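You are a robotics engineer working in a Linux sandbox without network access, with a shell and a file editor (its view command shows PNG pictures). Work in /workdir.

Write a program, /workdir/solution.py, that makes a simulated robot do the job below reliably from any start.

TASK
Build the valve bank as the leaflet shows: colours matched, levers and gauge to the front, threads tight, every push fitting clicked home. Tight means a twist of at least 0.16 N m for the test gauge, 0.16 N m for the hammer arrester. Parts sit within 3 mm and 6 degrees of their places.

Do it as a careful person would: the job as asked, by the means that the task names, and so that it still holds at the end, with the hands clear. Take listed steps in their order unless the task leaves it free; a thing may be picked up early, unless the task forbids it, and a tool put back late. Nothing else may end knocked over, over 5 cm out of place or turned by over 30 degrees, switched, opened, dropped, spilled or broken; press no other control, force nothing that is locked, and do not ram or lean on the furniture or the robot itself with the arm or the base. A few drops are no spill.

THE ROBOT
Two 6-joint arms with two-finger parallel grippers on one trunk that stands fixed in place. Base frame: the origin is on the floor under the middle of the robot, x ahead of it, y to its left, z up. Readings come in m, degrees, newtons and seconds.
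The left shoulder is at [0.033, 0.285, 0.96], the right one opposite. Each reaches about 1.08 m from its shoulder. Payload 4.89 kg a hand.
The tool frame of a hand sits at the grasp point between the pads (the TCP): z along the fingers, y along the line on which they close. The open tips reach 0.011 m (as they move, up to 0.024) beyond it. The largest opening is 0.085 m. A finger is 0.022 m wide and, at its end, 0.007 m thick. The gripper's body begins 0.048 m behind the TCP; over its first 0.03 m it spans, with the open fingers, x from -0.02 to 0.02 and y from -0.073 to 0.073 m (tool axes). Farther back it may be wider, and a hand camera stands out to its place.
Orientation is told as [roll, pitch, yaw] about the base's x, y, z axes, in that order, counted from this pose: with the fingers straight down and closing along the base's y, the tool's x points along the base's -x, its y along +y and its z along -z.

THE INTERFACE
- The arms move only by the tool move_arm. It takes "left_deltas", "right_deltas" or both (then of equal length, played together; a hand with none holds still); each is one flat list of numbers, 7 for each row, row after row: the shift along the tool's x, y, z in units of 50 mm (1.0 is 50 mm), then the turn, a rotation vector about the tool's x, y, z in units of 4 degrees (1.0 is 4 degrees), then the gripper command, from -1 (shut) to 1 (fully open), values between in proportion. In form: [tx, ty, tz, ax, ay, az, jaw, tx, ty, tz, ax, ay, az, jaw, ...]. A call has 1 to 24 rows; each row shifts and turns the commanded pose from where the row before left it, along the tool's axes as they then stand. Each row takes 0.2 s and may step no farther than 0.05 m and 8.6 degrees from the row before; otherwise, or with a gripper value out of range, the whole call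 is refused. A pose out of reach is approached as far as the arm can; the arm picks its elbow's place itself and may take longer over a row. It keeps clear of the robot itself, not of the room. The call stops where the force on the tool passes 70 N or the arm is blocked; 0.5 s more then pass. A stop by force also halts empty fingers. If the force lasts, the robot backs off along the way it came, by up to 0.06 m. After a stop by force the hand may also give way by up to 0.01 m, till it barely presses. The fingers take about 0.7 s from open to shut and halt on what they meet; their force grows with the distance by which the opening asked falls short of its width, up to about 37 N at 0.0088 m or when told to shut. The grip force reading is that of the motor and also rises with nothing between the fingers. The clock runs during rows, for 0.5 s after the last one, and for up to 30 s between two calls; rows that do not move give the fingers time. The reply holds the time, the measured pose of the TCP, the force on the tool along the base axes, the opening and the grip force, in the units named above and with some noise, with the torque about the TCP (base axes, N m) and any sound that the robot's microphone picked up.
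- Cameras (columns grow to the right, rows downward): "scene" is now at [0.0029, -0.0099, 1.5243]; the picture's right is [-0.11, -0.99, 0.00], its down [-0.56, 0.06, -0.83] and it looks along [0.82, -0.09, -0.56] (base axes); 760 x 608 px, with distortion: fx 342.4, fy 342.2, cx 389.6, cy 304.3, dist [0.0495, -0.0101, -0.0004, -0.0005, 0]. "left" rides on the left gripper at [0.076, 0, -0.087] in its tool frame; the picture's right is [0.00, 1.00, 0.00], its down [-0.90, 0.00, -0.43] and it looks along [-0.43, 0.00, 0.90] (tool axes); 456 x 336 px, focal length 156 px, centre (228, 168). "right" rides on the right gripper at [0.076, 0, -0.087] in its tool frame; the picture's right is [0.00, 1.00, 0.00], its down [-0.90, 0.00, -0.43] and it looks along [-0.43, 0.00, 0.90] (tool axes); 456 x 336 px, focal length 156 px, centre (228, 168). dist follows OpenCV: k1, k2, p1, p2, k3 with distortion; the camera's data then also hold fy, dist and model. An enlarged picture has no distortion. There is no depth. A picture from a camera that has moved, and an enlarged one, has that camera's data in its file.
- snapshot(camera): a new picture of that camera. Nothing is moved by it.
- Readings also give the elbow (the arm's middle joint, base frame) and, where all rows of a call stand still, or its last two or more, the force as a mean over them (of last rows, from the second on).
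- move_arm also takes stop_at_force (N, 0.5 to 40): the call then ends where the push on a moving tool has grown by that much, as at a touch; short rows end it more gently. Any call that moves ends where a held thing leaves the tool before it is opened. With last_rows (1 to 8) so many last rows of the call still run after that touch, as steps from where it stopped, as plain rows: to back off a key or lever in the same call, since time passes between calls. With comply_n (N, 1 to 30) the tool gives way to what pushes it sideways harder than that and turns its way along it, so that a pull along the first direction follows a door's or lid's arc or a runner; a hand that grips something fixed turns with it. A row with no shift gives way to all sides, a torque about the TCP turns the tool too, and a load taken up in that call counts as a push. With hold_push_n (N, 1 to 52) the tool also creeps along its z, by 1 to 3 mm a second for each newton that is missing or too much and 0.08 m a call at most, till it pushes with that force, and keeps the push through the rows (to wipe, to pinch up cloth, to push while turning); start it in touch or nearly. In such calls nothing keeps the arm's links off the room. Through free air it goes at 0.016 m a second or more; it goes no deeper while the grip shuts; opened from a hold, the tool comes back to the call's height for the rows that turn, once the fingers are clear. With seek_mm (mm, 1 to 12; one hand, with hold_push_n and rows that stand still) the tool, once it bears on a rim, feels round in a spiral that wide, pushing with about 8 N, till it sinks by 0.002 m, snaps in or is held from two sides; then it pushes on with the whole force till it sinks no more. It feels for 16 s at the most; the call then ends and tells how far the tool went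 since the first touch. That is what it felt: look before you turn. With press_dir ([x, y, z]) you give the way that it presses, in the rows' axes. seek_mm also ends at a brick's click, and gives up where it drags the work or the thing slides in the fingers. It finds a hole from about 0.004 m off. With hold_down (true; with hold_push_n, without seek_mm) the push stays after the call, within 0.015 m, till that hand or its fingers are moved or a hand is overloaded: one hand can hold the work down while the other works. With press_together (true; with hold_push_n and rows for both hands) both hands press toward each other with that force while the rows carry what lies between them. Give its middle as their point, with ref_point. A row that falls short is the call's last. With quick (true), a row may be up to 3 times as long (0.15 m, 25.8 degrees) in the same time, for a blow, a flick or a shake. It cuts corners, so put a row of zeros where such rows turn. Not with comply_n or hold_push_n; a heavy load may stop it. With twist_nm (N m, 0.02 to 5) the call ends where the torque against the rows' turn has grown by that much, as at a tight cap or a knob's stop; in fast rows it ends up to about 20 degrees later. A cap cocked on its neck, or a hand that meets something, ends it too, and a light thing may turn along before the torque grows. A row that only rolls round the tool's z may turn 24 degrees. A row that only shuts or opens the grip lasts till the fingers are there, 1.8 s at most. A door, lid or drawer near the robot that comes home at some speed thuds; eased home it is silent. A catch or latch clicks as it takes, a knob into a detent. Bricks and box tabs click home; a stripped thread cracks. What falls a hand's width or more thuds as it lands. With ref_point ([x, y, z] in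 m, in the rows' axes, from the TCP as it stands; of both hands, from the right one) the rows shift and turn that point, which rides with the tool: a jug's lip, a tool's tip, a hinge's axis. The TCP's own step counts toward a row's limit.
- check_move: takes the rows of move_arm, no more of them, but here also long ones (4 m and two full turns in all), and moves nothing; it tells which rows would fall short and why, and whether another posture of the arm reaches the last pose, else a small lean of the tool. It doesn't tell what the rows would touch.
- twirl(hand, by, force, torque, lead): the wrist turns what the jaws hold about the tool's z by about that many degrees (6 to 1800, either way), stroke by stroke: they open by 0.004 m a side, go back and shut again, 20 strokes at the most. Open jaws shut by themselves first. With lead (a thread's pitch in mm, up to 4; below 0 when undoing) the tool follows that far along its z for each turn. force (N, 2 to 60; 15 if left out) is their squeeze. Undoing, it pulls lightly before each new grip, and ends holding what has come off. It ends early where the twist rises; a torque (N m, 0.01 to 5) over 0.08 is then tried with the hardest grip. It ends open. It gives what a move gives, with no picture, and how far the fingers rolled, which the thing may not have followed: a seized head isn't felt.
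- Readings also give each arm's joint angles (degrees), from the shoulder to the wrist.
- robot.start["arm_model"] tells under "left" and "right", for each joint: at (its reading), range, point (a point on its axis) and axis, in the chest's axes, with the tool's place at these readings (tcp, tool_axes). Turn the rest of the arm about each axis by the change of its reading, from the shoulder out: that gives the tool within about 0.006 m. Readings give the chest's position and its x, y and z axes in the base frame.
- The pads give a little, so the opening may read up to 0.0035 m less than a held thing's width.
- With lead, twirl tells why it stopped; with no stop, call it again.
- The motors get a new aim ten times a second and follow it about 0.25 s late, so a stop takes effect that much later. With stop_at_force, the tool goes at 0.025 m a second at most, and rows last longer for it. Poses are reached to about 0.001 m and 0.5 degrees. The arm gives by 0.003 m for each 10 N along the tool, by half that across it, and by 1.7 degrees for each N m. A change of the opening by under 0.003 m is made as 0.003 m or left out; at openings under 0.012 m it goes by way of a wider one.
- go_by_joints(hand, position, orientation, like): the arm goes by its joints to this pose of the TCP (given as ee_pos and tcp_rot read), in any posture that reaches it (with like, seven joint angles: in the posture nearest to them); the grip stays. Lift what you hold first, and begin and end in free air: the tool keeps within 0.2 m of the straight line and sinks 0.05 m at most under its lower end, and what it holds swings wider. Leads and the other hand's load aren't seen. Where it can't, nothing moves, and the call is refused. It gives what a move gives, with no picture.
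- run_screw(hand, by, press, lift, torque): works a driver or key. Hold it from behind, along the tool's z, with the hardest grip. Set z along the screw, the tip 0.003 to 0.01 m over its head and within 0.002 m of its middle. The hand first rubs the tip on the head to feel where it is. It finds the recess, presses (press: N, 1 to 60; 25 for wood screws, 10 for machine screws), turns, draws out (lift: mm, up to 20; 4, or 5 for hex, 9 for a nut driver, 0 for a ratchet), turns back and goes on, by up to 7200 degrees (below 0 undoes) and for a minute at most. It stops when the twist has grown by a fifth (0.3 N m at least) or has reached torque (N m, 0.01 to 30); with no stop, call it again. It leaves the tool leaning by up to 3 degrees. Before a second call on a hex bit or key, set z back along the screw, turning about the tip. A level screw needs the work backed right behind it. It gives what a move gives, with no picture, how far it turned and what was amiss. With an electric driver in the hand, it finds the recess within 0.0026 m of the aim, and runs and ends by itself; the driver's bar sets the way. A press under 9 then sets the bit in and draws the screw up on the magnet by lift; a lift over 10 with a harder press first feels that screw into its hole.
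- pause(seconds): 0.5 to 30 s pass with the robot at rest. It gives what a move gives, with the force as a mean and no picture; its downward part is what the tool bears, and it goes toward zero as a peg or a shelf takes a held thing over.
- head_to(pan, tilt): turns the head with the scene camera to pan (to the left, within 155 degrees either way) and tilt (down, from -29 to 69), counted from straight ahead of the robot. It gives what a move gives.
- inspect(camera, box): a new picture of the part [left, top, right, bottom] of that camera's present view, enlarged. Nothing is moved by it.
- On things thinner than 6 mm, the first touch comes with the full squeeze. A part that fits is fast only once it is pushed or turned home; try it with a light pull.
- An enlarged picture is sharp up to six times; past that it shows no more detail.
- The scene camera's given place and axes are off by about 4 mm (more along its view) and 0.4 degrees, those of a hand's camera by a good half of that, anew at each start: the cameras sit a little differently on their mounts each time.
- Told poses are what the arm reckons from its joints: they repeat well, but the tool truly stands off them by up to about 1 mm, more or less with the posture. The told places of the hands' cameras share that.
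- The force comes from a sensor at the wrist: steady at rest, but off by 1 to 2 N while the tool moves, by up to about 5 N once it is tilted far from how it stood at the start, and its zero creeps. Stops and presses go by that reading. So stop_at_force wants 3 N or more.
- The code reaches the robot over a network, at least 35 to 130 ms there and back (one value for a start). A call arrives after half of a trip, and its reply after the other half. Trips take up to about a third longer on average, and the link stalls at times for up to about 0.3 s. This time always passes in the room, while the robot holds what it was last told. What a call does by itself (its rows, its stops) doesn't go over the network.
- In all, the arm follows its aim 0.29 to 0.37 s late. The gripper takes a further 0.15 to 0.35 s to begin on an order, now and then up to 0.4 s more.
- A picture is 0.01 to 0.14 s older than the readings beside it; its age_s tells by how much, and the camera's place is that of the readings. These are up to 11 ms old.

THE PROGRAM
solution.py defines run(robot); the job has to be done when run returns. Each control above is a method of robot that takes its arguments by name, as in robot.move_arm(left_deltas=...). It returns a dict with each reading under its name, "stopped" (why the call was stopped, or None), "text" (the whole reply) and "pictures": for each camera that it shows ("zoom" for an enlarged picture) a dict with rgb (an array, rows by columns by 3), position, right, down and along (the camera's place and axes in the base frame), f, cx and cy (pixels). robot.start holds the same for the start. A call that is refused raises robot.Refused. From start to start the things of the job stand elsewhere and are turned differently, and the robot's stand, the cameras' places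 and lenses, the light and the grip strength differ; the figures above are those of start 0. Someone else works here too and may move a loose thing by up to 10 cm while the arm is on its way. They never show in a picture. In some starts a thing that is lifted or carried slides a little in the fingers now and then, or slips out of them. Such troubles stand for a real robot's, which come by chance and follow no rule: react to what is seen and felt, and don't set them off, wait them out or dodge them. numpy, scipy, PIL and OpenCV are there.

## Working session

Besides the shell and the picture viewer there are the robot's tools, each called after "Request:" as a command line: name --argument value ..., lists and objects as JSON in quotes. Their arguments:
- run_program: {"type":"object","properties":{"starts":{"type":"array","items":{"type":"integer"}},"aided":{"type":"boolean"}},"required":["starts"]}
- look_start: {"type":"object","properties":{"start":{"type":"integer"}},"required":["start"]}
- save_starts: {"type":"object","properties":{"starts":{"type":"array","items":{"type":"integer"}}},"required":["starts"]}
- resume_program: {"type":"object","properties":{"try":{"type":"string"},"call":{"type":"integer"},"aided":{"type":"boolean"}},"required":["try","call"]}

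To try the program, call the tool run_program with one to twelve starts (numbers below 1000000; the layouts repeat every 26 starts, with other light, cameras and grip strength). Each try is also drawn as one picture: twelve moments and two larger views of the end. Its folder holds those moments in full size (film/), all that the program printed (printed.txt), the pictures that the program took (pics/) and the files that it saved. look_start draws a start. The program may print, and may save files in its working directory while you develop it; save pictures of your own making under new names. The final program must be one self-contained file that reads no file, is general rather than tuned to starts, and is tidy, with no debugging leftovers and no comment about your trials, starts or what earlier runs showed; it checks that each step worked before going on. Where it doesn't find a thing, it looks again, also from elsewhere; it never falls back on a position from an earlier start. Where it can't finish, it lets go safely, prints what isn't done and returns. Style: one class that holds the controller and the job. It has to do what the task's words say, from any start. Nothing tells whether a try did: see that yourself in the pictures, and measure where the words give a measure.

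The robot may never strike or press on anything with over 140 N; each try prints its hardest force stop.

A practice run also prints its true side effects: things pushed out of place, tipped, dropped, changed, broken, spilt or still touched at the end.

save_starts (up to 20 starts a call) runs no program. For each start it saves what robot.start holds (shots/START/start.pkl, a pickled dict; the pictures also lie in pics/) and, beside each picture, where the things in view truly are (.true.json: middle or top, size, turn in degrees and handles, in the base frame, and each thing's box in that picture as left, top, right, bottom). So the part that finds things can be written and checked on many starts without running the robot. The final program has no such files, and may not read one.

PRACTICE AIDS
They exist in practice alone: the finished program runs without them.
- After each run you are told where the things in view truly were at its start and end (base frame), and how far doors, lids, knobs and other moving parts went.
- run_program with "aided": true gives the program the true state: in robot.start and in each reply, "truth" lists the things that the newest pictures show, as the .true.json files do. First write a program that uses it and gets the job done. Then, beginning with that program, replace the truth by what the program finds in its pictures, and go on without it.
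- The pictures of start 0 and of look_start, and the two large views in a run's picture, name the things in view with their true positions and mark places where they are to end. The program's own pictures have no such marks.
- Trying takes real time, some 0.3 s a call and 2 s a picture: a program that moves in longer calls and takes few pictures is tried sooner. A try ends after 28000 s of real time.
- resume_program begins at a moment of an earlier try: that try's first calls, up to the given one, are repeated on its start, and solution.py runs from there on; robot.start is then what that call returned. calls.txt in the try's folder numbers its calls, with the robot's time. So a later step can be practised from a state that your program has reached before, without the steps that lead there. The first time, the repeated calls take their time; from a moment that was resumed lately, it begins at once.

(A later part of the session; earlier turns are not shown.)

```bash
cd /workdir && sed -n 1,420p solution.py
```

```text
"""Builds the valve bank: gauge, arrester, valves, tubes, collet covers and end stops, in the leaflet's order.

Each thing is known by its shape. The head finds the parts by their colours, and the hands' cameras then fit the
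shapes to the edges in their pictures. For each part a chain of grasps is planned from where it lies to its seat.
The part is measured in the fingers, pushed on till it clicks or screwed in till it is tight, and looked at again.
"""

import contextlib
import functools
import heapq
import itertools
from collections import Counter
from types import SimpleNamespace as Record

import cv2
import numpy as np
from scipy.spatial.transform import Rotation

MM = 0.001
X, Y, Z = np.eye(3)


# ---------------------------------------------------------------- frames

def unit(v):
    v = np.asarray(v, float)
    return v / np.maximum(np.linalg.norm(v, axis=-1, keepdims=True), 1e-12)


def dot(a, b):
    return (a * b).sum(-1)


def frame(origin=(0, 0, 0), axes=np.eye(3)):
    """A 4 x 4 pose from its origin and the matrix of its axes."""
    pose = np.eye(4)
    pose[:3, :3], pose[:3, 3] = axes, origin
    return pose


def shift(x=0.0, y=0.0, z=0.0):
    return frame((x, y, z))


def turn(axis, degrees):
    return frame(axes=Rotation.from_rotvec(unit(axis) * np.radians(degrees)).as_matrix())


def nudge(step):
    """The pose of a shift (m) and a rotation vector (radians)."""
    return frame(step[:3], cv2.Rodrigues(np.array(step[3:6], float))[0])


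def inverse(pose):
    return frame(-pose[:3, :3].T @ pose[:3, 3], pose[:3, :3].T)


def carry(pose, points):
    return np.asarray(points, float) @ pose[:3, :3].T + pose[:3, 3]


def aimed(origin, z, x):
    """The pose whose z axis is given and whose x axis is as near as can be to x."""
    z = unit(z)
    y = unit(np.cross(z, x))
    return frame(origin, np.column_stack([np.cross(y, z), y, z]))


def heading(degrees):
    return np.array([np.cos(np.radians(degrees)), np.sin(np.radians(degrees)), 0.0])


def angle(a, b):
    return np.degrees(np.arccos(np.clip(unit(a) @ unit(b), -1, 1)))


def rotation_between(a, b):
    """Rotation vector, in a's axes and in degrees, that turns pose a to pose b."""
    return Rotation.from_matrix(a[:3, :3].T @ b[:3, :3]).as_rotvec(degrees=True)


def blend(a, b, share):
    """The pose that lies a share of the way from pose a to pose b."""
    spin = np.radians(rotation_between(a, b)) * share
    return frame(a[:3, 3] * (1 - share) + b[:3, 3] * share, a[:3, :3]) @ nudge([0, 0, 0, *spin])


def differ(a, b, distance, degrees):
    """Whether two poses are farther apart than a distance or an angle."""
    return np.linalg.norm(a[:3, 3] - b[:3, 3]) > distance or np.linalg.norm(rotation_between(a, b)) > degrees


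# ---------------------------------------------------------------- shapes made of convex solids

def solid(paint, z0, z1, r0, r1=None, sides=24, at=np.eye(4), rims=(True, True), stretch=(1, 1)):
    """A prism or frustum about z, given in mm, with its face planes and its edges."""
    turns = (np.arange(sides) + 0.5) * 2 * np.pi / sides
    ring = np.column_stack([np.cos(turns) * stretch[0], np.sin(turns) * stretch[1]])
    low = carry(at, np.column_stack([ring * r0, np.full(sides, z0)]) * MM)
    high = carry(at, np.column_stack([ring * (r0 if r1 is None else r1), np.full(sides, z1)]) * MM)
    low_next, high_next = np.roll(low, -1, 0), np.roll(high, -1, 0)
    flanks = unit(np.cross(low_next - low, high - low))
    up = np.tile(at[:3, 2], (sides, 1))
    normals = np.vstack([flanks, -up[:1], up[:1]])
    corners = np.vstack([low, high])
    return Record(paint=paint, corners=corners, normals=normals, middle=corners.mean(0),
                  radius=np.linalg.norm(corners - corners.mean(0), axis=1).max(),
                  offsets=(normals * np.vstack([low, low[:1], high[:1]])).sum(1),
                  a=np.vstack([low, low, high]), b=np.vstack([high, low_next, high_next]),
                  face1=np.vstack([flanks] * 3), face2=np.vstack([np.roll(flanks, 1, 0), -up, up]),
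                  sharp=np.repeat([sides <= 6, *rims], sides),
                  usable=np.repeat([True, *rims], sides))


def block(paint, xs, ys, zs, at=np.eye(4)):
    half = (xs[1] - xs[0]) / 2, (ys[1] - ys[0]) / 2
    return solid(paint, *zs, np.sqrt(2), sides=4, stretch=half,
                 at=at @ shift(np.mean(xs) * MM, np.mean(ys) * MM))


def lathe(paint, profile, at=np.eye(4), sides=24, crease=30):
    """The solids of a turned part whose profile is a list of (height, radius).
    Where the profile bends by less than crease, a rim shows only against the background."""
    pieces = list(zip(profile, profile[1:]))
    slopes = [np.degrees(np.arctan2(r1 - r0, z1 - z0)) for (z0, r0), (z1, r1) in pieces]
    bends = np.abs(np.diff([90, *slopes, -90]))
    solids = [solid(paint, z0, z1, r0, r1, sides, at, rims=(i == 0, True))
              for i, ((z0, r0), (z1, r1)) in enumerate(pieces)]
    for lower, upper in zip(solids, solids[1:]):
        lower.face2[-sides:] = upper.normals[:sides]
    for i, piece in enumerate(solids):
        piece.sharp[sides:] = np.repeat(bends[i:i + 2] > crease, sides)
    return solids


def mouth(z, radius, up=True, at=np.eye(4)):
    """The opening of a bore, as a thin disc on an end face."""
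    z0, z1 = (z - 0.1, z + 0.02) if up else (z - 0.02, z + 0.1)
    return solid("bore", z0, z1, radius, at=at, rims=(not up, up))


def shape(*solids):
    """A body made of solids, with all their edges and planes and with beads strung along the edges."""
    merged = {key: np.concatenate([getattr(s, key) for s in solids])
              for key in ("corners", "a", "b", "face1", "face2", "sharp", "usable")}
    lengths = np.linalg.norm(merged["b"] - merged["a"], axis=1)
    beads = [np.linspace(a, b, 2 + int(n / (7 * MM))) for a, b, n in zip(merged["a"], merged["b"], lengths)]
    beads = np.vstack(beads + [s.middle for s in solids])
    beads = beads[np.unique(np.round(beads / (3 * MM)), axis=0, return_index=True)[1]]
    low, high = merged["corners"].min(0), merged["corners"].max(0)
    return Record(solids=solids, beads=beads, middle=(low + high) / 2, half=(high - low) / 2, **merged,
                  normals=np.vstack([s.normals for s in solids]), offsets=np.concatenate([s.offsets for s in solids]),
                  first_planes=np.cumsum([0] + [len(s.offsets) for s in solids[:-1]]))


def placed(name, body, pose):
    return Record(name=name, body=body, pose=pose)


def middle_of(thing):
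    return carry(thing.pose, thing.body.middle)


def hides(body, points, eye):
    """Which points a shape hides from an eye, all in the shape's frame."""
    hidden = np.zeros(len(points), bool)
    ways = unit(eye - points)
    for s in body.solids:
        near = np.flatnonzero(np.linalg.norm(np.cross(ways, s.middle - eye), axis=1) < s.radius)
        if len(near):
            room = s.offsets - 0.15 * MM - points[near] @ s.normals.T
            rate = (eye - points[near]) @ s.normals.T
            cut = room / np.where(np.abs(rate) < 1e-12, 1e-12, rate)
            hidden[near] |= np.where(rate < 0, cut, 0).max(1) < np.where(rate >= 0, cut, 1).min(1)
    return hidden


def outline(body, eye, spacing):
    """Points on the edges that show from an eye, and the edge of each."""
    front1 = (body.face1 * (eye - body.a)).sum(1) > 0
    front2 = (body.face2 * (eye - body.a)).sum(1) > 0
    edges = np.flatnonzero(body.usable & ((front1 != front2) | (body.sharp & front1)))
    counts = np.maximum(1, np.round(np.linalg.norm(body.b - body.a, axis=1)[edges] / spacing)).astype(int)
    edge = np.repeat(edges, counts)
    along = (np.arange(len(edge)) - np.repeat(np.cumsum(counts) - counts, counts) + 0.5) / np.repeat(counts, counts)
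    points = body.a[edge] + (body.b - body.a)[edge] * along[:, None]
    seen = ~hides(body, points, eye)
    return points[seen], edge[seen]


def clearance(body, points):
    """For each point its distance from the shape (a lower bound; negative inside)."""
    planes = np.maximum.reduceat(points @ body.normals.T - body.offsets, body.first_planes, axis=1).min(1)
    return np.maximum(planes, (np.abs(points - body.middle) - body.half).max(1))


def gap(first, first_pose, second, second_pose, enough=0.03):
    """About how far two placed shapes are apart, up to a distance that is enough."""
    least = enough
    relative = inverse(first_pose) @ second_pose
    apart = np.abs(carry(relative, second.middle) - first.middle) - first.half - np.abs(relative[:3, :3]) @ second.half
    if apart.max() > enough:
        return enough
    for body, points in ((first, carry(relative, second.beads)), (second, carry(inverse(relative), first.beads))):
        points = points[(np.abs(points - body.middle) < body.half + least).all(1)]
        if len(points):
            least = min(least, clearance(body, points).min())
    return least


# ---------------------------------------------------------------- the arms

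HANDS = ("left", "right")
SIDE = {"left": 1, "right": -1}
DOWN = np.diag([-1.0, 1.0, -1.0])
UPPER_ARM, FOREARM, SIDESTEP, WRIST_LINK, HAND_LENGTH = 0.425, 0.392, 0.134, 0.100, 0.242
FULL_OPENING = 0.085


def other(hand):
    return "right" if hand == "left" else "left"


def shoulder(hand):
    return np.array([0.06, 0.42 * SIDE[hand], 0.96])


def posture(hand, pose):
    """The elbow-up posture for a tool pose, or for each of many.
    Its slack is how far (degrees) it is from any limit."""
    side, x, z = SIDE[hand], pose[..., :3, 0], pose[..., :3, 2]
    knuckle = pose[..., :3, 3] - HAND_LENGTH * z
    dx, dy, _ = (knuckle - shoulder(hand)).T
    pan = (np.arctan2(dy, dx) + side * np.arcsin(np.minimum(1, SIDESTEP / np.hypot(dx, dy))))[..., None]
    ahead, across = np.cos(pan) * X + np.sin(pan) * Y, np.cos(pan) * Y - np.sin(pan) * X
    link = unit(dot(z, ahead)[..., None] * Z - z[..., 2:] * ahead)
    wrist = knuckle - WRIST_LINK * link + side * SIDESTEP * across
    out, up = dot(wrist - shoulder(hand), ahead), wrist[..., 2] - shoulder(hand)[2]
    bend = np.arccos(np.clip((out ** 2 + up ** 2 - UPPER_ARM ** 2 - FOREARM ** 2) / (2 * UPPER_ARM * FOREARM), -1, 1))
    lean = np.arctan2(out, up) - np.arctan2(FOREARM * np.sin(bend), UPPER_ARM + FOREARM * np.cos(bend))
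    elbow = shoulder(hand) + UPPER_ARM * (np.sin(lean)[..., None] * ahead + np.cos(lean)[..., None] * Z)
    roll = np.degrees(np.arctan2(-side * dot(link, pose[..., :3, 1]), -dot(link, x)))
    fold, bend = np.degrees(lean + bend + np.arctan2(link[..., 2], dot(link, ahead))), np.degrees(bend)
    slack = np.min([bend - 7, 150 - bend, 172 - abs(roll), fold + 20, 205 - fold,
                    70 - abs(np.degrees(np.arcsin(np.clip(dot(z, across), -1, 1))))], axis=0)
    return Record(slack=slack, roll=roll, link=link, elbow=elbow, wrist=wrist, knuckle=knuckle,
                  hub=knuckle - WRIST_LINK * link)


def rolled(hand, origin, z, roll):
    """The tool pose with this place and direction at which the last joint reads roll."""
    pose = aimed(origin, z, np.cross(z, [0.3, 0.9, 0.1]))
    return aimed(origin, z, -posture(hand, pose).link) @ turn(Z, -SIDE[hand] * roll)


def route(hand, start, goal, pace=0.04, swing=7.5):
    """Tool poses in a straight line to a goal, rolling the way that the last joint allows."""
    rolls = posture(hand, start).roll, posture(hand, goal).roll
    count = max(1, np.linalg.norm(goal[:3, 3] - start[:3, 3]) / pace)
    while True:
        shares = np.linspace(0, 1, int(np.ceil(count)) + 1)
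        poses = [rolled(hand, start[:3, 3] * (1 - s) + goal[:3, 3] * s, start[:3, 2] * (1 - s) + goal[:3, 2] * s,
                        rolls[0] * (1 - s) + rolls[1] * s) for s in shares]
        widest = max(np.linalg.norm(rotation_between(a, b)) for a, b in zip(poses, poses[1:]))
        if widest <= swing:
            return poses[1:]
        count = max(count + 1, count * widest / swing)


def line(start, goal, pace=0.04, swing=7.5):
    """Tool poses in a straight line to a goal that is turned only a little."""
    way, spin = np.linalg.norm(goal[:3, 3] - start[:3, 3]), np.linalg.norm(rotation_between(start, goal))
    count = int(np.ceil(max(1, way / pace, spin / swing)))
    return [blend(start, goal, share) for share in np.linspace(0, 1, count + 1)[1:]]


def tip_reach(opening):
    """How far the fingertips reach beyond the TCP at an opening."""
    return np.sqrt(0.0575 ** 2 - (opening / 2 - 0.0057) ** 2) - 0.033


@functools.lru_cache(maxsize=None)
def gripper(opening_mm):
    """The shape of a hand, in its tool frame."""
    half, tip = opening_mm / 2, tip_reach(opening_mm * MM) / MM

    def link(start, end, width, at):
        span = np.subtract(end, start)
        at = at @ aimed((0, start[0] * MM, start[1] * MM), (0, *span), X)
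        return block("black", (-width, width), (-6, 6), (-5, np.hypot(*span) + 5), at)

    solids = [block("black", (-20, 20), (-24, 24), (-70, -49)), block("black", (-22, 22), (-42, 42), (-96, -64)),
              solid("black", -200, -94, 39, sides=12), block("black", (-52, -26), (-17, 17), (-124, -84)),
              block("camera", (62, 100), (-17, 17), (-118, -80)), block("camera", (30, 64), (-6, 6), (-126, -104))]
    for at in (np.eye(4), turn(Z, 180)):
        joint, knuckle = (half + 7.5, tip - 44.5), (half + 25.5, tip - 51)
        crank = (55 + opening_mm / 12, -63.5 - opening_mm * 0.28)
        solids += [block("pad", (-11, 11), (half, half + 7), (tip - 37.5, tip), at),
                   block("black", (-8, 8), (half + 7, half + 12.5), (tip - 42, tip - 5), at),
                   link((13.2, -77.5), joint, 19, at), link(joint, knuckle, 14, at), link(crank, knuckle, 14, at)]
    return shape(*solids)


def arm_spheres(hand, pose):
    """Middles and radii of spheres that cover the forearm and the wrist."""
    arm = posture(hand, pose)
    chain = [arm.elbow, arm.wrist, arm.hub, arm.knuckle, pose[:3, 3] - 0.16 * pose[:3, 2]]
    middles = [a + (b - a) * s for a, b, n in zip(chain, chain[1:], (6, 2, 2, 2)) for s in np.arange(n) / n]
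    return np.array(middles + chain[-1:]), np.array([0.06] * 10 + [0.05, 0.045, 0.04])


def grasp_at(height, azimuth, tilt, depth=0.012):
    """A tool pose in a part's frame. The pads close across the part's axis at this height, the
    hand coming from above (tilt 0) or from the side (tilt 90) and pointing along the azimuth."""
    return shift(z=height) @ turn(Z, azimuth) @ turn(Y, -tilt) @ frame(axes=DOWN) @ shift(z=-depth)


# ---------------------------------------------------------------- pictures and edges

def joined(pictures):
    """One picture out of enlargements that were taken from the same place."""
    f = pictures[0]["f"]
    scales = [f / p["f"] for p in pictures]
    corners = np.array([[-p["cx"] * s, -p["cy"] * s] for p, s in zip(pictures, scales)])
    low = corners.min(0)
    size = (corners.max(0) - low + pictures[0]["rgb"].shape[1::-1]).astype(int)
    rgb = np.full((size[1], size[0], 3), np.median(pictures[0]["rgb"], axis=(0, 1)), np.uint8)
    for p, s, corner in zip(pictures, scales, corners):
        warp = np.column_stack([s * np.eye(2), corner - low + (s - 1) / 2])
        cv2.warpAffine(p["rgb"], warp, tuple(size), rgb, cv2.INTER_LINEAR, cv2.BORDER_TRANSPARENT)
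    return {**pictures[0], "rgb": rgb, "cx": -low[0], "cy": -low[1]}


def told_pose(picture):
    axes = Rotation.from_matrix(np.column_stack([picture[key] for key in ("right", "down", "along")]))
    return frame(picture["position"], axes.as_matrix())


def make_view(picture, camera):
    """A picture made ready for measuring. The camera holds its mount's correction and the table's grey."""
    tone = np.log(cv2.GaussianBlur(picture["rgb"].astype(np.float32), (0, 0), 0.8) + 10)
    if camera.grey is None:
        camera.grey = np.median(tone, axis=(0, 1))
    return Record(camera=camera, told=told_pose(picture), f=picture["f"], tone=tone,
                  centre=np.array([picture["cx"], picture["cy"]]) - 0.5, size=np.array(tone.shape[1::-1]),
                  blind=np.zeros(tone.shape[:2], np.uint8), paints={})


def eye_of(view):
    return view.told @ view.camera.mount


def project(view, points):
    local = carry(inverse(eye_of(view)), points)
    return view.centre + view.f * local[..., :2] / np.maximum(local[..., 2:], 0.01)


def tones_at(view, points):
    """The tones of a view at those of some points that it shows."""
    spots = project(view, points).round().astype(int)
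    u, v = spots[((spots >= 0) & (spots < view.size)).all(1)].T
    return view.tone[v, u][view.blind[v, u] == 0]


def on_level(view, pixel, height):
    """Where the ray through a pixel meets a level plane."""
    eye = eye_of(view)
    ray = eye[:3, :3] @ [*((pixel - view.centre) / view.f), 1]
    return eye[:3, 3] + ray * (np.asarray(height)[..., None] - eye[2, 3]) / min(ray[2], -0.05)


def shade(mask, view, solids, pose, margin=1):
    """Fill in a mask where placed solids show."""
    eye = eye_of(view)
    for s in solids:
        corners = carry(pose, s.corners)
        corners = corners[(corners - eye[:3, 3]) @ eye[:3, 2] > 0.02]
        if len(corners) > 2:
            hull = cv2.convexHull(np.clip(project(view, corners), -8000, 8000).round().astype(np.int32))
            cv2.fillConvexPoly(mask, hull, 1)
            cv2.polylines(mask, [hull], True, 1, 2 * margin + 1)


def nearest_edges(view, spots, normals, reach):
    """For each spot the offset (pixels) along its normal to the likeliest edge, and that edge's contrast."""
    steps = np.arange(-np.ceil(reach) - 1, np.ceil(reach) + 1.01, 0.5)
    profile = 0
    for aside in (-1.5, 0, 1.5):
        grid = (spots + aside * normals[:, ::-1] * [-1, 1])[:, None] + steps[:, None] * normals[:, None]
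        profile = profile + cv2.remap(view.tone, grid.astype(np.float32), None, cv2.INTER_LINEAR,
                                      borderMode=cv2.BORDER_REPLICATE) / 3
    profile = np.exp(profile / 2)
    change = 2 * (profile[:, 2:] - profile[:, :-2]) / np.exp(view.camera.grey / 2)
    light = change.mean(2, keepdims=True)
    contrast = np.sqrt(light[..., 0] ** 2 + 2 * ((change - light) ** 2).sum(2))
    before, here, after = contrast[:, :-2], contrast[:, 1:-1], contrast[:, 2:]
    peaks, steps = np.where((here >= after) & (here > before), here, 0), steps[2:-2]
    best = np.arange(len(spots)), (np.sqrt(peaks) * np.exp(-(steps / reach) ** 2)).argmax(1)
    bend = np.minimum(before - 2 * here + after, -1e-9)[best]
    return steps[best[1]] + np.clip(0.25 * (before - after)[best] / bend, -0.5, 0.5), peaks[best]


def edge_terms(body, pose, view, reach, blockers=()):
    """How a placed shape's outline misses the edges of a view, looking as far as reach (m) from it."""
    eye = eye_of(view)
    spacing = max(1.5 * MM, body.half.max() / 50)
    points, edge = outline(body, carry(inverse(pose), eye[:3, 3]), spacing)
    points, tangents = carry(pose, points), unit(body.b - body.a)[edge] @ pose[:3, :3].T
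    depth, spots = (points - eye[:3, 3]) @ eye[:3, 2], project(view, points)
    seen = (depth > 0.03) & ((spots > 3) & (spots < view.size - 4)).all(1)
    seen[seen] = view.blind[tuple(spots[seen, ::-1].round().astype(int).T)] == 0
    for thing in blockers:
        inward = inverse(thing.pose)
        seen[seen] = ~hides(thing.body, carry(inward, points[seen]), carry(inward, eye[:3, 3]))
    if seen.sum() < 8:
        return None
    points, tangents, depth, spots = points[seen], tangents[seen], depth[seen], spots[seen]
    along = project(view, points + tangents * 1e-4) - spots
    normals = unit(along[:, ::-1] * [-1, 1])
    scale = view.f / depth
```

Request:
run_program --starts '[180,181,182,183,184,185,186,187,188,189,190,191]' --aided false

```text
start 180: the program ran to its end; ended at 1179 s after 662 calls; force stops 0; side effects: none; picture: runs/040_start180/film.png
truly, at the start (base frame, m): collet cover middle [0.673, -0.372, 0.747], turned 179.0 degrees; collet cover middle [0.782, -0.377, 0.747], turned -96.0 degrees; collet cover middle [0.955, -0.019, 0.747], turned 100.0 degrees; collet cover middle [0.888, -0.069, 0.747], turned 3.0 degrees; red handled valve middle [0.848, 0.299, 0.782], turned -101.0 degrees; red line tube middle [0.803, 0.409, 0.791], turned -101.0 degrees; end stop middle [0.766, -0.472, 0.753], turned 134.0 degrees; blue handled valve middle [0.657, 0.321, 0.759], turned -154.0 degrees; blue line tube middle [0.941, 0.383, 0.791], turned -101.0 degrees; end stop middle [0.719, -0.126, 0.753], turned -75.0 degrees; green handled valve middle [0.917, 0.286, 0.782], turned -101.0 degrees; green line tube middle [0.734, 0.422, 0.791], turned -101.0 degrees; end stop middle [0.703, -0.299, 0.753], turned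 145.0 degrees; yellow handled valve middle [0.78, 0.312, 0.782], turned -101.0 degrees; yellow line tube middle [0.872, 0.396, 0.791], turned -101.0 degrees; end stop middle [1.021, -0.224, 0.753], turned 76.0 degrees
truly, at the end (base frame, m): collet cover middle [0.821, 0.08, 0.857], turned -136.0 degrees; collet cover middle [0.82, -0.1, 0.857], turned -67.0 degrees; collet cover middle [0.82, 0.02, 0.857], turned 117.0 degrees; collet cover middle [0.821, -0.04, 0.857], turned -122.0 degrees; red handled valve middle [0.815, 0.08, 0.822], turned -90.0 degrees; red line tube middle [0.82, 0.08, 0.87], turned -131.0 degrees; end stop middle [0.82, 0.02, 0.903], turned 164.0 degrees; blue handled valve middle [0.815, 0.02, 0.822], turned -90.0 degrees; blue line tube middle [0.82, 0.02, 0.87], turned -126.0 degrees; end stop middle [0.82, -0.04, 0.903], turned -77.0 degrees; green handled valve middle [0.815, -0.04, 0.822], turned -90.0 degrees; green line tube middle [0.82, -0.04, 0.87], turned -122.0 degrees; end stop middle [0.82, 0.08, 0.903], turned 174.0 degrees; yellow handled valve middle [0.815, -0.1, 0.822], turned -90.0 degrees; yellow line tube middle [0.82, -0.1, 0.87], turned -143.0 degrees; end stop middle [0.82, -0.1, 0.903], turned 93.0 degrees
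The valve bank is built.

start 181: the program ran to its end; ended at 1174 s after 644 calls; force stops 0; side effects: none; picture: runs/040_start181/film.png
truly, at the start (base frame, m): collet cover middle [0.936, -0.231, 0.747], turned 165.0 degrees; collet cover middle [0.707, -0.101, 0.747], turned 10.0 degrees; collet cover middle [0.735, -0.189, 0.747], turned 50.0 degrees; collet cover middle [0.741, 0.005, 0.747], turned -84.0 degrees; red handled valve middle [0.908, 0.333, 0.782], turned -71.0 degrees; red line tube middle [0.814, 0.406, 0.791], turned -71.0 degrees; end stop middle [0.852, -0.404, 0.753], turned -41.0 degrees; blue handled valve middle [0.766, 0.32, 0.766], turned 93.0 degrees; blue line tube middle [0.946, 0.452, 0.791], turned -71.0 degrees; end stop middle [0.744, -0.485, 0.753], turned -2.0 degrees; green handled valve middle [0.974, 0.356, 0.782], turned -71.0 degrees; green line tube middle [0.748, 0.383, 0.791], turned -71.0 degrees; end stop middle [0.939, -0.137, 0.753], turned 106.0 degrees; yellow handled valve middle [0.842, 0.31, 0.782], turned -71.0 degrees; yellow line tube middle [0.88, 0.429, 0.791], turned -71.0 degrees; end stop middle [0.717, -0.432, 0.753], turned -162.0 degrees
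truly, at the end (base frame, m): collet cover middle [0.87, -0.101, 0.857], turned -165.0 degrees; collet cover middle [0.871, 0.08, 0.857], turned 1.0 degrees; collet cover middle [0.87, -0.04, 0.857], turned 99.0 degrees; collet cover middle [0.87, 0.02, 0.857], turned -98.0 degrees; red handled valve middle [0.865, 0.08, 0.822], turned -90.0 degrees; red line tube middle [0.87, 0.08, 0.87], turned -88.0 degrees; end stop middle [0.87, 0.02, 0.903], turned -19.0 degrees; blue handled valve middle [0.865, 0.02, 0.822], turned -90.0 degrees; blue line tube middle [0.87, 0.02, 0.87], turned -102.0 degrees; end stop middle [0.87, -0.1, 0.903], turned 33.0 degrees; green handled valve middle [0.865, -0.04, 0.822], turned -90.0 degrees; green line tube middle [0.87, -0.04, 0.87], turned -112.0 degrees; end stop middle [0.87, -0.04, 0.903], turned 43.0 degrees; yellow handled valve middle [0.865, -0.1, 0.822], turned -90.0 degrees; yellow line tube middle [0.87, -0.1, 0.87], turned -110.0 degrees; end stop middle [0.87, 0.08, 0.903], turned -113.0 degrees
Trying again, as the stop landed on the rim of its seat.
The valve bank is built.

start 182: the program ran to its end; ended at 1253 s after 693 calls; force stops 0; side effects: none; picture: runs/040_start182/film.png
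truly, at the start (base frame, m): collet cover middle [0.951, -0.226, 0.747], turned 158.0 degrees; collet cover middle [0.825, -0.53, 0.747], turned -129.0 degrees; collet cover middle [0.72, -0.158, 0.747], turned -2.0 degrees; collet cover middle [0.962, -0.3, 0.747], turned 127.0 degrees; red handled valve middle [0.799, 0.338, 0.766], turned 131.0 degrees; red line tube middle [0.758, 0.422, 0.791], turned -92.0 degrees; end stop middle [0.755, -0.288, 0.753], turned -24.0 degrees; blue handled valve middle [0.68, 0.324, 0.782], turned -92.0 degrees; blue line tube middle [0.898, 0.418, 0.791], turned -92.0 degrees; end stop middle [0.657, -0.342, 0.753], turned -104.0 degrees; green handled valve middle [0.89, 0.318, 0.782], turned -92.0 degrees; green line tube middle [0.688, 0.424, 0.791], turned -92.0 degrees; end stop middle [0.703, -0.077, 0.753], turned 7.0 degrees; yellow handled valve middle [0.75, 0.322, 0.782], turned -92.0 degrees; yellow line tube middle [0.828, 0.42, 0.791], turned -92.0 degrees; end stop middle [0.751, -0.219, 0.753], turned -35.0 degrees
truly, at the end (base frame, m): collet cover middle [0.82, 0.079, 0.857], turned -150.0 degrees; collet cover middle [0.819, -0.1, 0.857], turned -90.0 degrees; collet cover middle [0.821, 0.02, 0.857], turned -15.0 degrees; collet cover middle [0.82, -0.04, 0.857], turned 170.0 degrees; red handled valve middle [0.815, 0.08, 0.822], turned -90.0 degrees; red line tube middle [0.82, 0.08, 0.869], turned -125.0 degrees; end stop middle [0.82, 0.08, 0.903], turned 0.0 degrees; blue handled valve middle [0.815, 0.02, 0.822], turned -90.0 degrees; blue line tube middle [0.82, 0.02, 0.87], turned -112.0 degrees; end stop middle [0.82, 0.02, 0.903], turned -86.0 degrees; green handled valve middle [0.815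, -0.04, 0.822], turned -90.0 degrees; green line tube middle [0.82, -0.04, 0.87], turned -135.0 degrees; end stop middle [0.82, -0.04, 0.903], turned 5.0 degrees; yellow handled valve middle [0.815, -0.1, 0.822], turned -90.0 degrees; yellow line tube middle [0.82, -0.1, 0.87], turned -131.0 degrees; end stop middle [0.82, -0.1, 0.903], turned -33.0 degrees
Trying again, as the cover landed on the rim of its seat.
The valve bank is built.

start 183: the program ran to its end; ended at 1217 s after 670 calls; force stops 0; side effects: none; picture: runs/040_start183/film.png
truly, at the start (base frame, m): collet cover middle [0.701, -0.078, 0.747], turned -138.0 degrees; collet cover middle [0.682, -0.417, 0.747], turned -148.0 degrees; collet cover middle [0.682, -0.364, 0.747], turned 66.0 degrees; collet cover middle [0.783, -0.519, 0.747], turned 31.0 degrees; red handled valve middle [0.838, 0.302, 0.782], turned -87.0 degrees; red line tube middle [0.768, 0.398, 0.791], turned -87.0 degrees; end stop middle [0.789, -0.296, 0.753], turned 30.0 degrees; blue handled valve middle [0.633, 0.308, 0.752], turned 79.0 degrees; blue line tube middle [0.907, 0.406, 0.791], turned -87.0 degrees; end stop middle [0.734, -0.287, 0.753], turned -139.0 degrees; green handled valve middle [0.901, 0.335, 0.766], turned 100.0 degrees; green line tube middle [0.698, 0.393, 0.791], turned -87.0 degrees; end stop middle [0.775, -0.38, 0.753], turned -7.0 degrees; yellow handled valve middle [0.768, 0.297, 0.782], turned -87.0 degrees; yellow line tube middle [0.837, 0.402, 0.791], turned -87.0 degrees; end stop middle [0.721, -0.171, 0.753], turned -117.0 degrees
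truly, at the end (base frame, m): collet cover middle [0.821, 0.02, 0.857], turned -101.0 degrees; collet cover middle [0.82, -0.101, 0.857], turned -111.0 degrees; collet cover middle [0.82, 0.08, 0.857], turned 144.0 degrees; collet cover middle [0.82, -0.04, 0.857], turned 74.0 degrees; red handled valve middle [0.815, 0.08, 0.822], turned -90.0 degrees; red line tube middle [0.82, 0.08, 0.87], turned -105.0 degrees; end stop middle [0.82, -0.1, 0.903], turned 41.0 degrees; blue handled valve middle [0.815, 0.02, 0.822], turned -90.0 degrees; blue line tube middle [0.82, 0.02, 0.87], turned -104.0 degrees; end stop middle [0.82, 0.02, 0.903], turned -130.0 degrees; green handled valve middle [0.815, -0.04, 0.822], turned -90.0 degrees; green line tube middle [0.82, -0.04, 0.87], turned -129.0 degrees; end stop middle [0.82, 0.08, 0.903], turned 32.0 degrees; yellow handled valve middle [0.815, -0.1, 0.822], turned -90.0 degrees; yellow line tube middle [0.82, -0.1, 0.87], turned -129.0 degrees; end stop middle [0.82, -0.04, 0.903], turned -112.0 degrees
The valve bank is built.

start 184: the program ran to its end; ended at 2409 s after 1178 calls; force stops 0; side effects: none; picture: runs/040_start184/film.png
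truly, at the start (base frame, m): collet cover middle [0.705, -0.173, 0.747], turned -89.0 degrees; collet cover middle [0.772, -0.394, 0.747], turned -29.0 degrees; collet cover middle [0.75, -0.261, 0.747], turned -43.0 degrees; collet cover middle [0.748, -0.189, 0.747], turned -172.0 degrees; red handled valve middle [0.888, 0.421, 0.782], turned -82.0 degrees; red line tube middle [0.809, 0.511, 0.791], turned -82.0 degrees; end stop middle [0.924, -0.135, 0.753], turned -125.0 degrees; blue handled valve middle [0.749, 0.401, 0.782], turned -82.0 degrees; blue line tube middle [0.948, 0.531, 0.791], turned -82.0 degrees; end stop middle [0.964, -0.187, 0.753], turned 28.0 degrees; green handled valve middle [0.957, 0.432, 0.782], turned -82.0 degrees; green line tube middle [0.74, 0.501, 0.791], turned -82.0 degrees; end stop middle [0.942, 0.041, 0.753], turned -100.0 degrees; yellow handled valve middle [0.818, 0.411, 0.782], turned -82.0 degrees; yellow line tube middle [0.878, 0.521, 0.791], turned -82.0 degrees; end stop middle [0.708, -0.452, 0.753], turned -36.0 degrees
truly, at the end (base frame, m): collet cover middle [0.821, 0.0, 0.857], turned -66.0 degrees; collet cover middle [0.82, 0.18, 0.857], turned 45.0 degrees; collet cover middle [0.82, 0.06, 0.857], turned 3.0 degrees; collet cover middle [0.82, 0.12, 0.857], turned -179.0 degrees; red handled valve middle [0.815, 0.18, 0.822], turned -90.0 degrees; red line tube middle [0.82, 0.18, 0.87], turned -119.0 degrees; end stop middle [0.82, 0.12, 0.903], turned -98.0 degrees; blue handled valve middle [0.815, 0.12, 0.822], turned -90.0 degrees; blue line tube middle [0.82, 0.12, 0.87], turned -106.0 degrees; end stop middle [0.82, 0.18, 0.903], turned 54.0 degrees; green handled valve middle [0.815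, 0.06, 0.822], turned -90.0 degrees; green line tube middle [0.82, 0.06, 0.87], turned -113.0 degrees; end stop middle [0.847, 0.087, 0.756], turned -163.0 degrees; yellow handled valve middle [0.815, 0.0, 0.822], turned -90.0 degrees; yellow line tube middle [0.82, 0.0, 0.87], turned -120.0 degrees; end stop middle [0.82, 0.0, 0.903], turned 109.0 degrees
Trying again, as the stop slipped out of the fingers.
Trying again, as the stop slipped out of the fingers.
Trying again, as the stop can't be picked up.
Trying again, as the stop was not found.
Trying again, as the stop was not found.
Trying again, as the stop can't be picked up.
Trying again, as the stop can't be picked up.
Trying again, as the stop can't be picked up.
Trying again, as the stop can't be picked up.
Giving up, as the stop was not found.
Not done: stop.

start 185: the program ran to its end; ended at 1231 s after 664 calls; force stops 0; side effects: none; picture: runs/040_start185/film.png
truly, at the start (base frame, m): collet cover middle [0.88, -0.602, 0.747], turned -18.0 degrees; collet cover middle [0.923, -0.146, 0.747], turned 125.0 degrees; collet cover middle [0.66, -0.531, 0.747], turned -174.0 degrees; collet cover middle [0.65, -0.271, 0.747], turned -120.0 degrees; red handled valve middle [0.936, 0.177, 0.782], turned -91.0 degrees; red line tube middle [0.873, 0.279, 0.791], turned -91.0 degrees; end stop middle [1.003, -0.407, 0.753], turned 158.0 degrees; blue handled valve middle [0.743, 0.159, 0.759], turned -148.0 degrees; blue line tube middle [1.013, 0.276, 0.791], turned -91.0 degrees; end stop middle [0.704, -0.599, 0.753], turned 20.0 degrees; green handled valve middle [0.986, 0.155, 0.766], turned -159.0 degrees; green line tube middle [0.803, 0.28, 0.791], turned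 -91.0 degrees; end stop middle [0.941, -0.589, 0.753], turned -110.0 degrees; yellow handled valve middle [0.866, 0.179, 0.782], turned -91.0 degrees; yellow line tube middle [0.943, 0.277, 0.791], turned -91.0 degrees; end stop middle [0.863, -0.382, 0.753], turned 91.0 degrees
truly, at the end (base frame, m): collet cover middle [0.819, -0.14, 0.857], turned 49.0 degrees; collet cover middle [0.82, -0.2, 0.857], turned 102.0 degrees; collet cover middle [0.82, -0.021, 0.857], turned -102.0 degrees; collet cover middle [0.82, -0.08, 0.857], turned -158.0 degrees; red handled valve middle [0.815, -0.02, 0.822], turned -89.0 degrees; red line tube middle [0.82, -0.02, 0.87], turned -106.0 degrees; end stop middle [0.82, -0.08, 0.903], turned -176.0 degrees; blue handled valve middle [0.815, -0.08, 0.822], turned -89.0 degrees; blue line tube middle [0.82, -0.08, 0.87], turned -111.0 degrees; end stop middle [0.82, -0.14, 0.903], turned 67.0 degrees; green handled valve middle [0.815, -0.14, 0.822], turned -90.0 degrees; green line tube middle [0.82, -0.14, 0.87], turned -113.0 degrees; end stop middle [0.82, -0.2, 0.903], turned -86.0 degrees; yellow handled valve middle [0.815, -0.2, 0.822], turned -90.0 degrees; yellow line tube middle [0.82, -0.2, 0.87], turned -122.0 degrees; end stop middle [0.82, -0.02, 0.903], turned 116.0 degrees
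Trying again, as the cover landed on the rim of its seat.
The valve bank is built.

start 186: the program ran to its end; ended at 1182 s after 663 calls; force stops 0; side effects: none; picture: runs/040_start186/film.png
truly, at the start (base frame, m): collet cover middle [0.716, -0.275, 0.747], turned -46.0 degrees; collet cover middle [0.764, -0.625, 0.747], turned 51.0 degrees; collet cover middle [0.651, -0.485, 0.747], turned -167.0 degrees; collet cover middle [0.667, -0.067, 0.747], turned 28.0 degrees; red handled valve middle [0.937, 0.202, 0.782], turned -87.0 degrees; red line tube middle [0.867, 0.299, 0.791], turned -87.0 degrees; end stop middle [0.957, -0.163, 0.753], turned 163.0 degrees; blue handled valve middle [0.768, 0.203, 0.766], turned 148.0 degrees; blue line tube middle [1.007, 0.306, 0.791], turned -87.0 degrees; end stop middle [0.931, -0.5, 0.753], turned -138.0 degrees; green handled valve middle [1.007, 0.206, 0.782], turned -87.0 degrees; green line tube middle [0.798, 0.296, 0.791], turned -87.0 degrees; end stop middle [0.752, -0.37, 0.753], turned 164.0 degrees; yellow handled valve middle [0.867, 0.199, 0.782], turned -87.0 degrees; yellow line tube middle [0.937, 0.302, 0.791], turned -87.0 degrees; end stop middle [0.756, -0.5, 0.753], turned -47.0 degrees
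truly, at the end (base frame, m): collet cover middle [0.821, -0.201, 0.857], turned -22.0 degrees; collet cover middle [0.82, -0.141, 0.857], turned 112.0 degrees; collet cover middle [0.82, -0.08, 0.857], turned -113.0 degrees; collet cover middle [0.82, -0.02, 0.857], turned 30.0 degrees; red handled valve middle [0.815, -0.02, 0.822], turned -90.0 degrees; red line tube middle [0.82, -0.02, 0.87], turned -97.0 degrees; end stop middle [0.821, -0.2, 0.903], turned 147.0 degrees; blue handled valve middle [0.815, -0.08, 0.822], turned -90.0 degrees; blue line tube middle [0.82, -0.08, 0.87], turned -110.0 degrees; end stop middle [0.82, -0.14, 0.903], turned -111.0 degrees; green handled valve middle [0.815, -0.14, 0.822], turned -90.0 degrees; green line tube middle [0.82, -0.14, 0.87], turned -114.0 degrees; end stop middle [0.82, -0.02, 0.903], turned -168.0 degrees; yellow handled valve middle [0.815, -0.2, 0.822], turned -90.0 degrees; yellow line tube middle [0.82, -0.2, 0.87], turned -124.0 degrees; end stop middle [0.82, -0.08, 0.903], turned -21.0 degrees
The valve bank is built.

start 187: the program ran to its end; ended at 1309 s after 711 calls; force stops 0; side effects: none; picture: runs/040_start187/film.png
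truly, at the start (base frame, m): collet cover middle [0.718, -0.315, 0.747], turned 50.0 degrees; collet cover middle [0.727, 0.088, 0.747], turned -103.0 degrees; collet cover middle [0.91, -0.306, 0.747], turned 83.0 degrees; collet cover middle [0.666, -0.134, 0.747], turned -40.0 degrees; red handled valve middle [0.846, 0.359, 0.782], turned -102.0 degrees; red line tube middle [0.803, 0.47, 0.791], turned -102.0 degrees; end stop middle [0.896, -0.094, 0.753], turned -163.0 degrees; blue handled valve middle [0.664, 0.404, 0.755], turned 175.0 degrees; blue line tube middle [0.941, 0.441, 0.791], turned -102.0 degrees; end stop middle [0.747, -0.384, 0.753], turned 160.0 degrees; green handled valve middle [0.915, 0.345, 0.782], turned -102.0 degrees; green line tube middle [0.735, 0.484, 0.791], turned -102.0 degrees; end stop middle [0.68, -0.208, 0.753], turned -67.0 degrees; yellow handled valve middle [0.778, 0.373, 0.782], turned -102.0 degrees; yellow line tube middle [0.872, 0.456, 0.791], turned -102.0 degrees; end stop middle [0.73, -0.26, 0.753], turned 108.0 degrees
truly, at the end (base frame, m): collet cover middle [0.82, 0.01, 0.857], turned 93.0 degrees; collet cover middle [0.821, 0.13, 0.857], turned -118.0 degrees; collet cover middle [0.821, -0.05, 0.857], turned 127.0 degrees; collet cover middle [0.819, 0.069, 0.857], turned -44.0 degrees; red handled valve middle [0.815, 0.13, 0.822], turned -90.0 degrees; red line tube middle [0.821, 0.13, 0.87], turned -128.0 degrees; end stop middle [0.82, 0.01, 0.903], turned 159.0 degrees; blue handled valve middle [0.815, 0.07, 0.822], turned -91.0 degrees; blue line tube middle [0.82, 0.07, 0.87], turned -130.0 degrees; end stop middle [0.821, 0.13, 0.903], turned -162.0 degrees; green handled valve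 middle [0.815, 0.01, 0.822], turned -90.0 degrees; green line tube middle [0.82, 0.01, 0.87], turned -128.0 degrees; end stop middle [0.82, 0.07, 0.903], turned -45.0 degrees; yellow handled valve middle [0.815, -0.05, 0.822], turned -91.0 degrees; yellow line tube middle [0.82, -0.05, 0.87], turned -140.0 degrees; end stop middle [0.82, -0.05, 0.903], turned 119.0 degrees
Trying again, as the cover is no longer where it was.
The valve bank is built.

start 188: the program ran to its end; ended at 1318 s after 720 calls; force stops 0; side effects: none; picture: runs/040_start188/film.png
truly, at the start (base frame, m): collet cover middle [0.916, -0.237, 0.747], turned 48.0 degrees; collet cover middle [0.96, -0.389, 0.747], turned -102.0 degrees; collet cover middle [0.942, -0.014, 0.747], turned -48.0 degrees; red handled valve middle [0.932, 0.256, 0.782], turned -99.0 degrees; red line tube middle [0.884, 0.365, 0.791], turned -99.0 degrees; end stop middle [0.716, -0.093, 0.753], turned 127.0 degrees; blue handled valve middle [0.648, 0.213, 0.752], turned 8.0 degrees; blue line tube middle [1.023, 0.343, 0.791], turned -99.0 degrees; end stop middle [0.768, -0.442, 0.753], turned -51.0 degrees; green handled valve middle [0.971, 0.248, 0.766], turned 146.0 degrees; green line tube middle [0.815, 0.376, 0.791], turned -99.0 degrees; end stop middle [0.73, -0.579, 0.753], turned -48.0 degrees; yellow handled valve middle [0.843, 0.241, 0.766], turned -158.0 degrees; yellow line tube middle [0.953, 0.354, 0.791], turned -99.0 degrees; end stop middle [0.705, -0.196, 0.753], turned -155.0 degrees; test gauge middle [0.829, -0.315, 0.765], turned 160.0 degrees
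truly, at the end (base frame, m): collet cover middle [0.819, 0.03, 0.857], turned 63.0 degrees; collet cover middle [0.82, -0.031, 0.857], turned 76.0 degrees; collet cover middle [0.819, -0.09, 0.857], turned -54.0 degrees; collet cover middle [0.82, -0.151, 0.857], turned -75.0 degrees; red handled valve middle [0.815, 0.03, 0.822], turned -90.0 degrees; red line tube middle [0.82, 0.03, 0.87], turned -121.0 degrees; end stop middle [0.82, -0.15, 0.903], turned 120.0 degrees; blue handled valve middle [0.815, -0.03, 0.822], turned -90.0 degrees; blue line tube middle [0.82, -0.03, 0.87], turned -110.0 degrees; end stop middle [0.82, -0.03, 0.903], turned -24.0 degrees; green handled valve middle [0.815, -0.09, 0.822], turned -90.0 degrees; green line tube middle [0.82, -0.09, 0.87], turned -138.0 degrees; end stop middle [0.82, 0.03, 0.903], turned -5.0 degrees; yellow handled valve middle [0.815, -0.15, 0.822], turned -90.0 degrees; yellow line tube middle [0.82, -0.15, 0.87], turned -127.0 degrees; end stop middle [0.82, -0.09, 0.903], turned -148.0 degrees
Trying again, as the cover is no longer where it was.
The valve bank is built.

start 189: the program ran to its end; ended at 1213 s after 676 calls; force stops 0; side effects: none; picture: runs/040_start189/film.png
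truly, at the start (base frame, m): collet cover middle [0.807, -0.522, 0.747], turned -172.0 degrees; collet cover middle [0.972, -0.281, 0.747], turned -106.0 degrees; collet cover middle [0.677, -0.247, 0.747], turned 15.0 degrees; collet cover middle [0.93, -0.092, 0.747], turned -21.0 degrees; red handled valve middle [0.845, 0.206, 0.782], turned -98.0 degrees; red line tube middle [0.794, 0.314, 0.791], turned -98.0 degrees; end stop middle [0.914, -0.302, 0.753], turned -24.0 degrees; blue handled valve middle [0.706, 0.225, 0.782], turned -98.0 degrees; blue line tube middle [0.933, 0.295, 0.791], turned -98.0 degrees; end stop middle [0.673, -0.189, 0.753], turned -93.0 degrees; green handled valve middle [0.914, 0.197, 0.782], turned -98.0 degrees; green line tube middle [0.725, 0.324, 0.791], turned -98.0 degrees; end stop middle [0.679, -0.142, 0.753], turned 132.0 degrees; yellow handled valve middle [0.754, 0.192, 0.766], turned -156.0 degrees; yellow line tube middle [0.864, 0.305, 0.791], turned -98.0 degrees; end stop middle [1.0, -0.365, 0.753], turned -147.0 degrees
truly, at the end (base frame, m): collet cover middle [0.82, 0.03, 0.857], turned -70.0 degrees; collet cover middle [0.82, -0.09, 0.857], turned -29.0 degrees; collet cover middle [0.82, -0.031, 0.857], turned -8.0 degrees; collet cover middle [0.819, -0.15, 0.857], turned -45.0 degrees; red handled valve middle [0.815, 0.03, 0.822], turned -90.0 degrees; red line tube middle [0.82, 0.03, 0.87], turned -121.0 degrees; end stop middle [0.82, -0.03, 0.903], turned -4.0 degrees; blue handled valve middle [0.815, -0.03, 0.822], turned -90.0 degrees; blue line tube middle [0.82, -0.03, 0.87], turned -117.0 degrees; end stop middle [0.82, -0.15, 0.903], turned -81.0 degrees; green handled valve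 middle [0.815, -0.09, 0.822], turned -90.0 degrees; green line tube middle [0.82, -0.09, 0.87], turned -135.0 degrees; end stop middle [0.82, 0.03, 0.903], turned 171.0 degrees; yellow handled valve middle [0.815, -0.15, 0.822], turned -92.0 degrees; yellow line tube middle [0.82, -0.15, 0.87], turned -133.0 degrees; end stop middle [0.82, -0.09, 0.903], turned -128.0 degrees
Trying again, as the arrester slipped out of the fingers.
Trying again, as the cover is no longer where it was.
The valve bank is built.

start 190: the program ran to its end; ended at 1333 s after 722 calls; force stops 0; side effects: none; picture: runs/040_start190/film.png
truly, at the start (base frame, m): collet cover middle [0.714, 0.062, 0.747], turned 106.0 degrees; collet cover middle [0.697, -0.239, 0.747], turned 79.0 degrees; collet cover middle [0.978, -0.055, 0.747], turned 113.0 degrees; collet cover middle [0.853, -0.156, 0.747], turned -77.0 degrees; red handled valve middle [0.942, 0.401, 0.782], turned -85.0 degrees; red line tube middle [0.869, 0.495, 0.791], turned -85.0 degrees; end stop middle [0.939, -0.211, 0.753], turned -9.0 degrees; blue handled valve middle [0.672, 0.357, 0.752], turned -170.0 degrees; blue line tube middle [1.008, 0.507, 0.791], turned -85.0 degrees; end stop middle [0.735, -0.344, 0.753], turned -7.0 degrees; green handled valve middle [1.012, 0.407, 0.782], turned -85.0 degrees; green line tube middle [0.799, 0.489, 0.791], turned -85.0 degrees; end stop middle [0.671, -0.441, 0.753], turned 22.0 degrees; yellow handled valve middle [0.897, 0.372, 0.766], turned -46.0 degrees; yellow line tube middle [0.939, 0.501, 0.791], turned -85.0 degrees; end stop middle [0.709, -0.041, 0.753], turned -72.0 degrees
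truly, at the end (base frame, m): collet cover middle [0.821, 0.0, 0.857], turned 89.0 degrees; collet cover middle [0.821, 0.179, 0.857], turned 85.0 degrees; collet cover middle [0.82, 0.12, 0.857], turned 49.0 degrees; collet cover middle [0.821, 0.06, 0.857], turned -61.0 degrees; red handled valve middle [0.815, 0.18, 0.822], turned -90.0 degrees; red line tube middle [0.82, 0.18, 0.87], turned -110.0 degrees; end stop middle [0.821, 0.06, 0.903], turned 20.0 degrees; blue handled valve middle [0.815, 0.12, 0.822], turned -90.0 degrees; blue line tube middle [0.82, 0.12, 0.87], turned -111.0 degrees; end stop middle [0.82, 0.12, 0.903], turned 21.0 degrees; green handled valve middle [0.815, 0.06, 0.822], turned -90.0 degrees; green line tube middle [0.82, 0.06, 0.87], turned -118.0 degrees; end stop middle [0.82, 0.18, 0.903], turned 67.0 degrees; yellow handled valve middle [0.815, 0.0, 0.822], turned -91.0 degrees; yellow line tube middle [0.821, 0.0, 0.87], turned -127.0 degrees; end stop middle [0.821, 0.0, 0.903], turned -78.0 degrees
Trying again, as the cover is no longer where it was.
Trying again, as the cover landed on the rim of its seat.
Trying again, as the cover landed on the rim of its seat.
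Trying again, as the cover landed on the rim of its seat.
Trying again, as the cover landed on the rim of its seat.
The valve bank is built.

start 191: the program ran to its end; ended at 1188 s after 666 calls; force stops 0; side effects: none; picture: runs/040_start191/film.png
truly, at the start (base frame, m): collet cover middle [0.776, -0.311, 0.747], turned -70.0 degrees; collet cover middle [0.678, 0.001, 0.747], turned 6.0 degrees; collet cover middle [0.727, -0.389, 0.747], turned 65.0 degrees; collet cover middle [0.799, -0.449, 0.747], turned 90.0 degrees; red handled valve middle [0.906, 0.307, 0.782], turned -9.0 degrees; red line tube middle [0.869, 0.408, 0.791], turned -101.0 degrees; end stop middle [0.729, -0.458, 0.753], turned -63.0 degrees; blue handled valve middle [0.777, 0.324, 0.782], turned -101.0 degrees; blue line tube middle [1.007, 0.382, 0.791], turned -101.0 degrees; end stop middle [0.926, -0.218, 0.753], turned 90.0 degrees; green handled valve middle [0.964, 0.303, 0.766], turned 137.0 degrees; green line tube middle [0.8, 0.421, 0.791], turned -101.0 degrees; end stop middle [0.666, -0.132, 0.753], turned 172.0 degrees; yellow handled valve middle [0.845, 0.311, 0.782], turned -101.0 degrees; yellow line tube middle [0.938, 0.395, 0.791], turned -101.0 degrees; end stop middle [0.961, -0.26, 0.753], turned 87.0 degrees
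truly, at the end (base frame, m): collet cover middle [0.821, -0.1, 0.857], turned -35.0 degrees; collet cover middle [0.821, 0.08, 0.857], turned 5.0 degrees; collet cover middle [0.82, 0.02, 0.857], turned 123.0 degrees; collet cover middle [0.82, -0.04, 0.857], turned 152.0 degrees; red handled valve middle [0.815, 0.08, 0.822], turned -90.0 degrees; red line tube middle [0.82, 0.08, 0.87], turned -130.0 degrees; end stop middle [0.82, -0.04, 0.903], turned -28.0 degrees; blue handled valve middle [0.815, 0.02, 0.822], turned -90.0 degrees; blue line tube middle [0.82, 0.02, 0.87], turned -122.0 degrees; end stop middle [0.82, 0.02, 0.903], turned 105.0 degrees; green handled valve middle [0.815, -0.04, 0.822], turned -90.0 degrees; green line tube middle [0.82, -0.04, 0.87], turned -144.0 degrees; end stop middle [0.82, 0.08, 0.903], turned -171.0 degrees; yellow handled valve middle [0.815, -0.1, 0.822], turned -90.0 degrees; yellow line tube middle [0.82, -0.1, 0.87], turned -142.0 degrees; end stop middle [0.82, -0.1, 0.903], turned 103.0 degrees
Trying again, as the stop could not be made out in the hand.
The valve bank is built.
```

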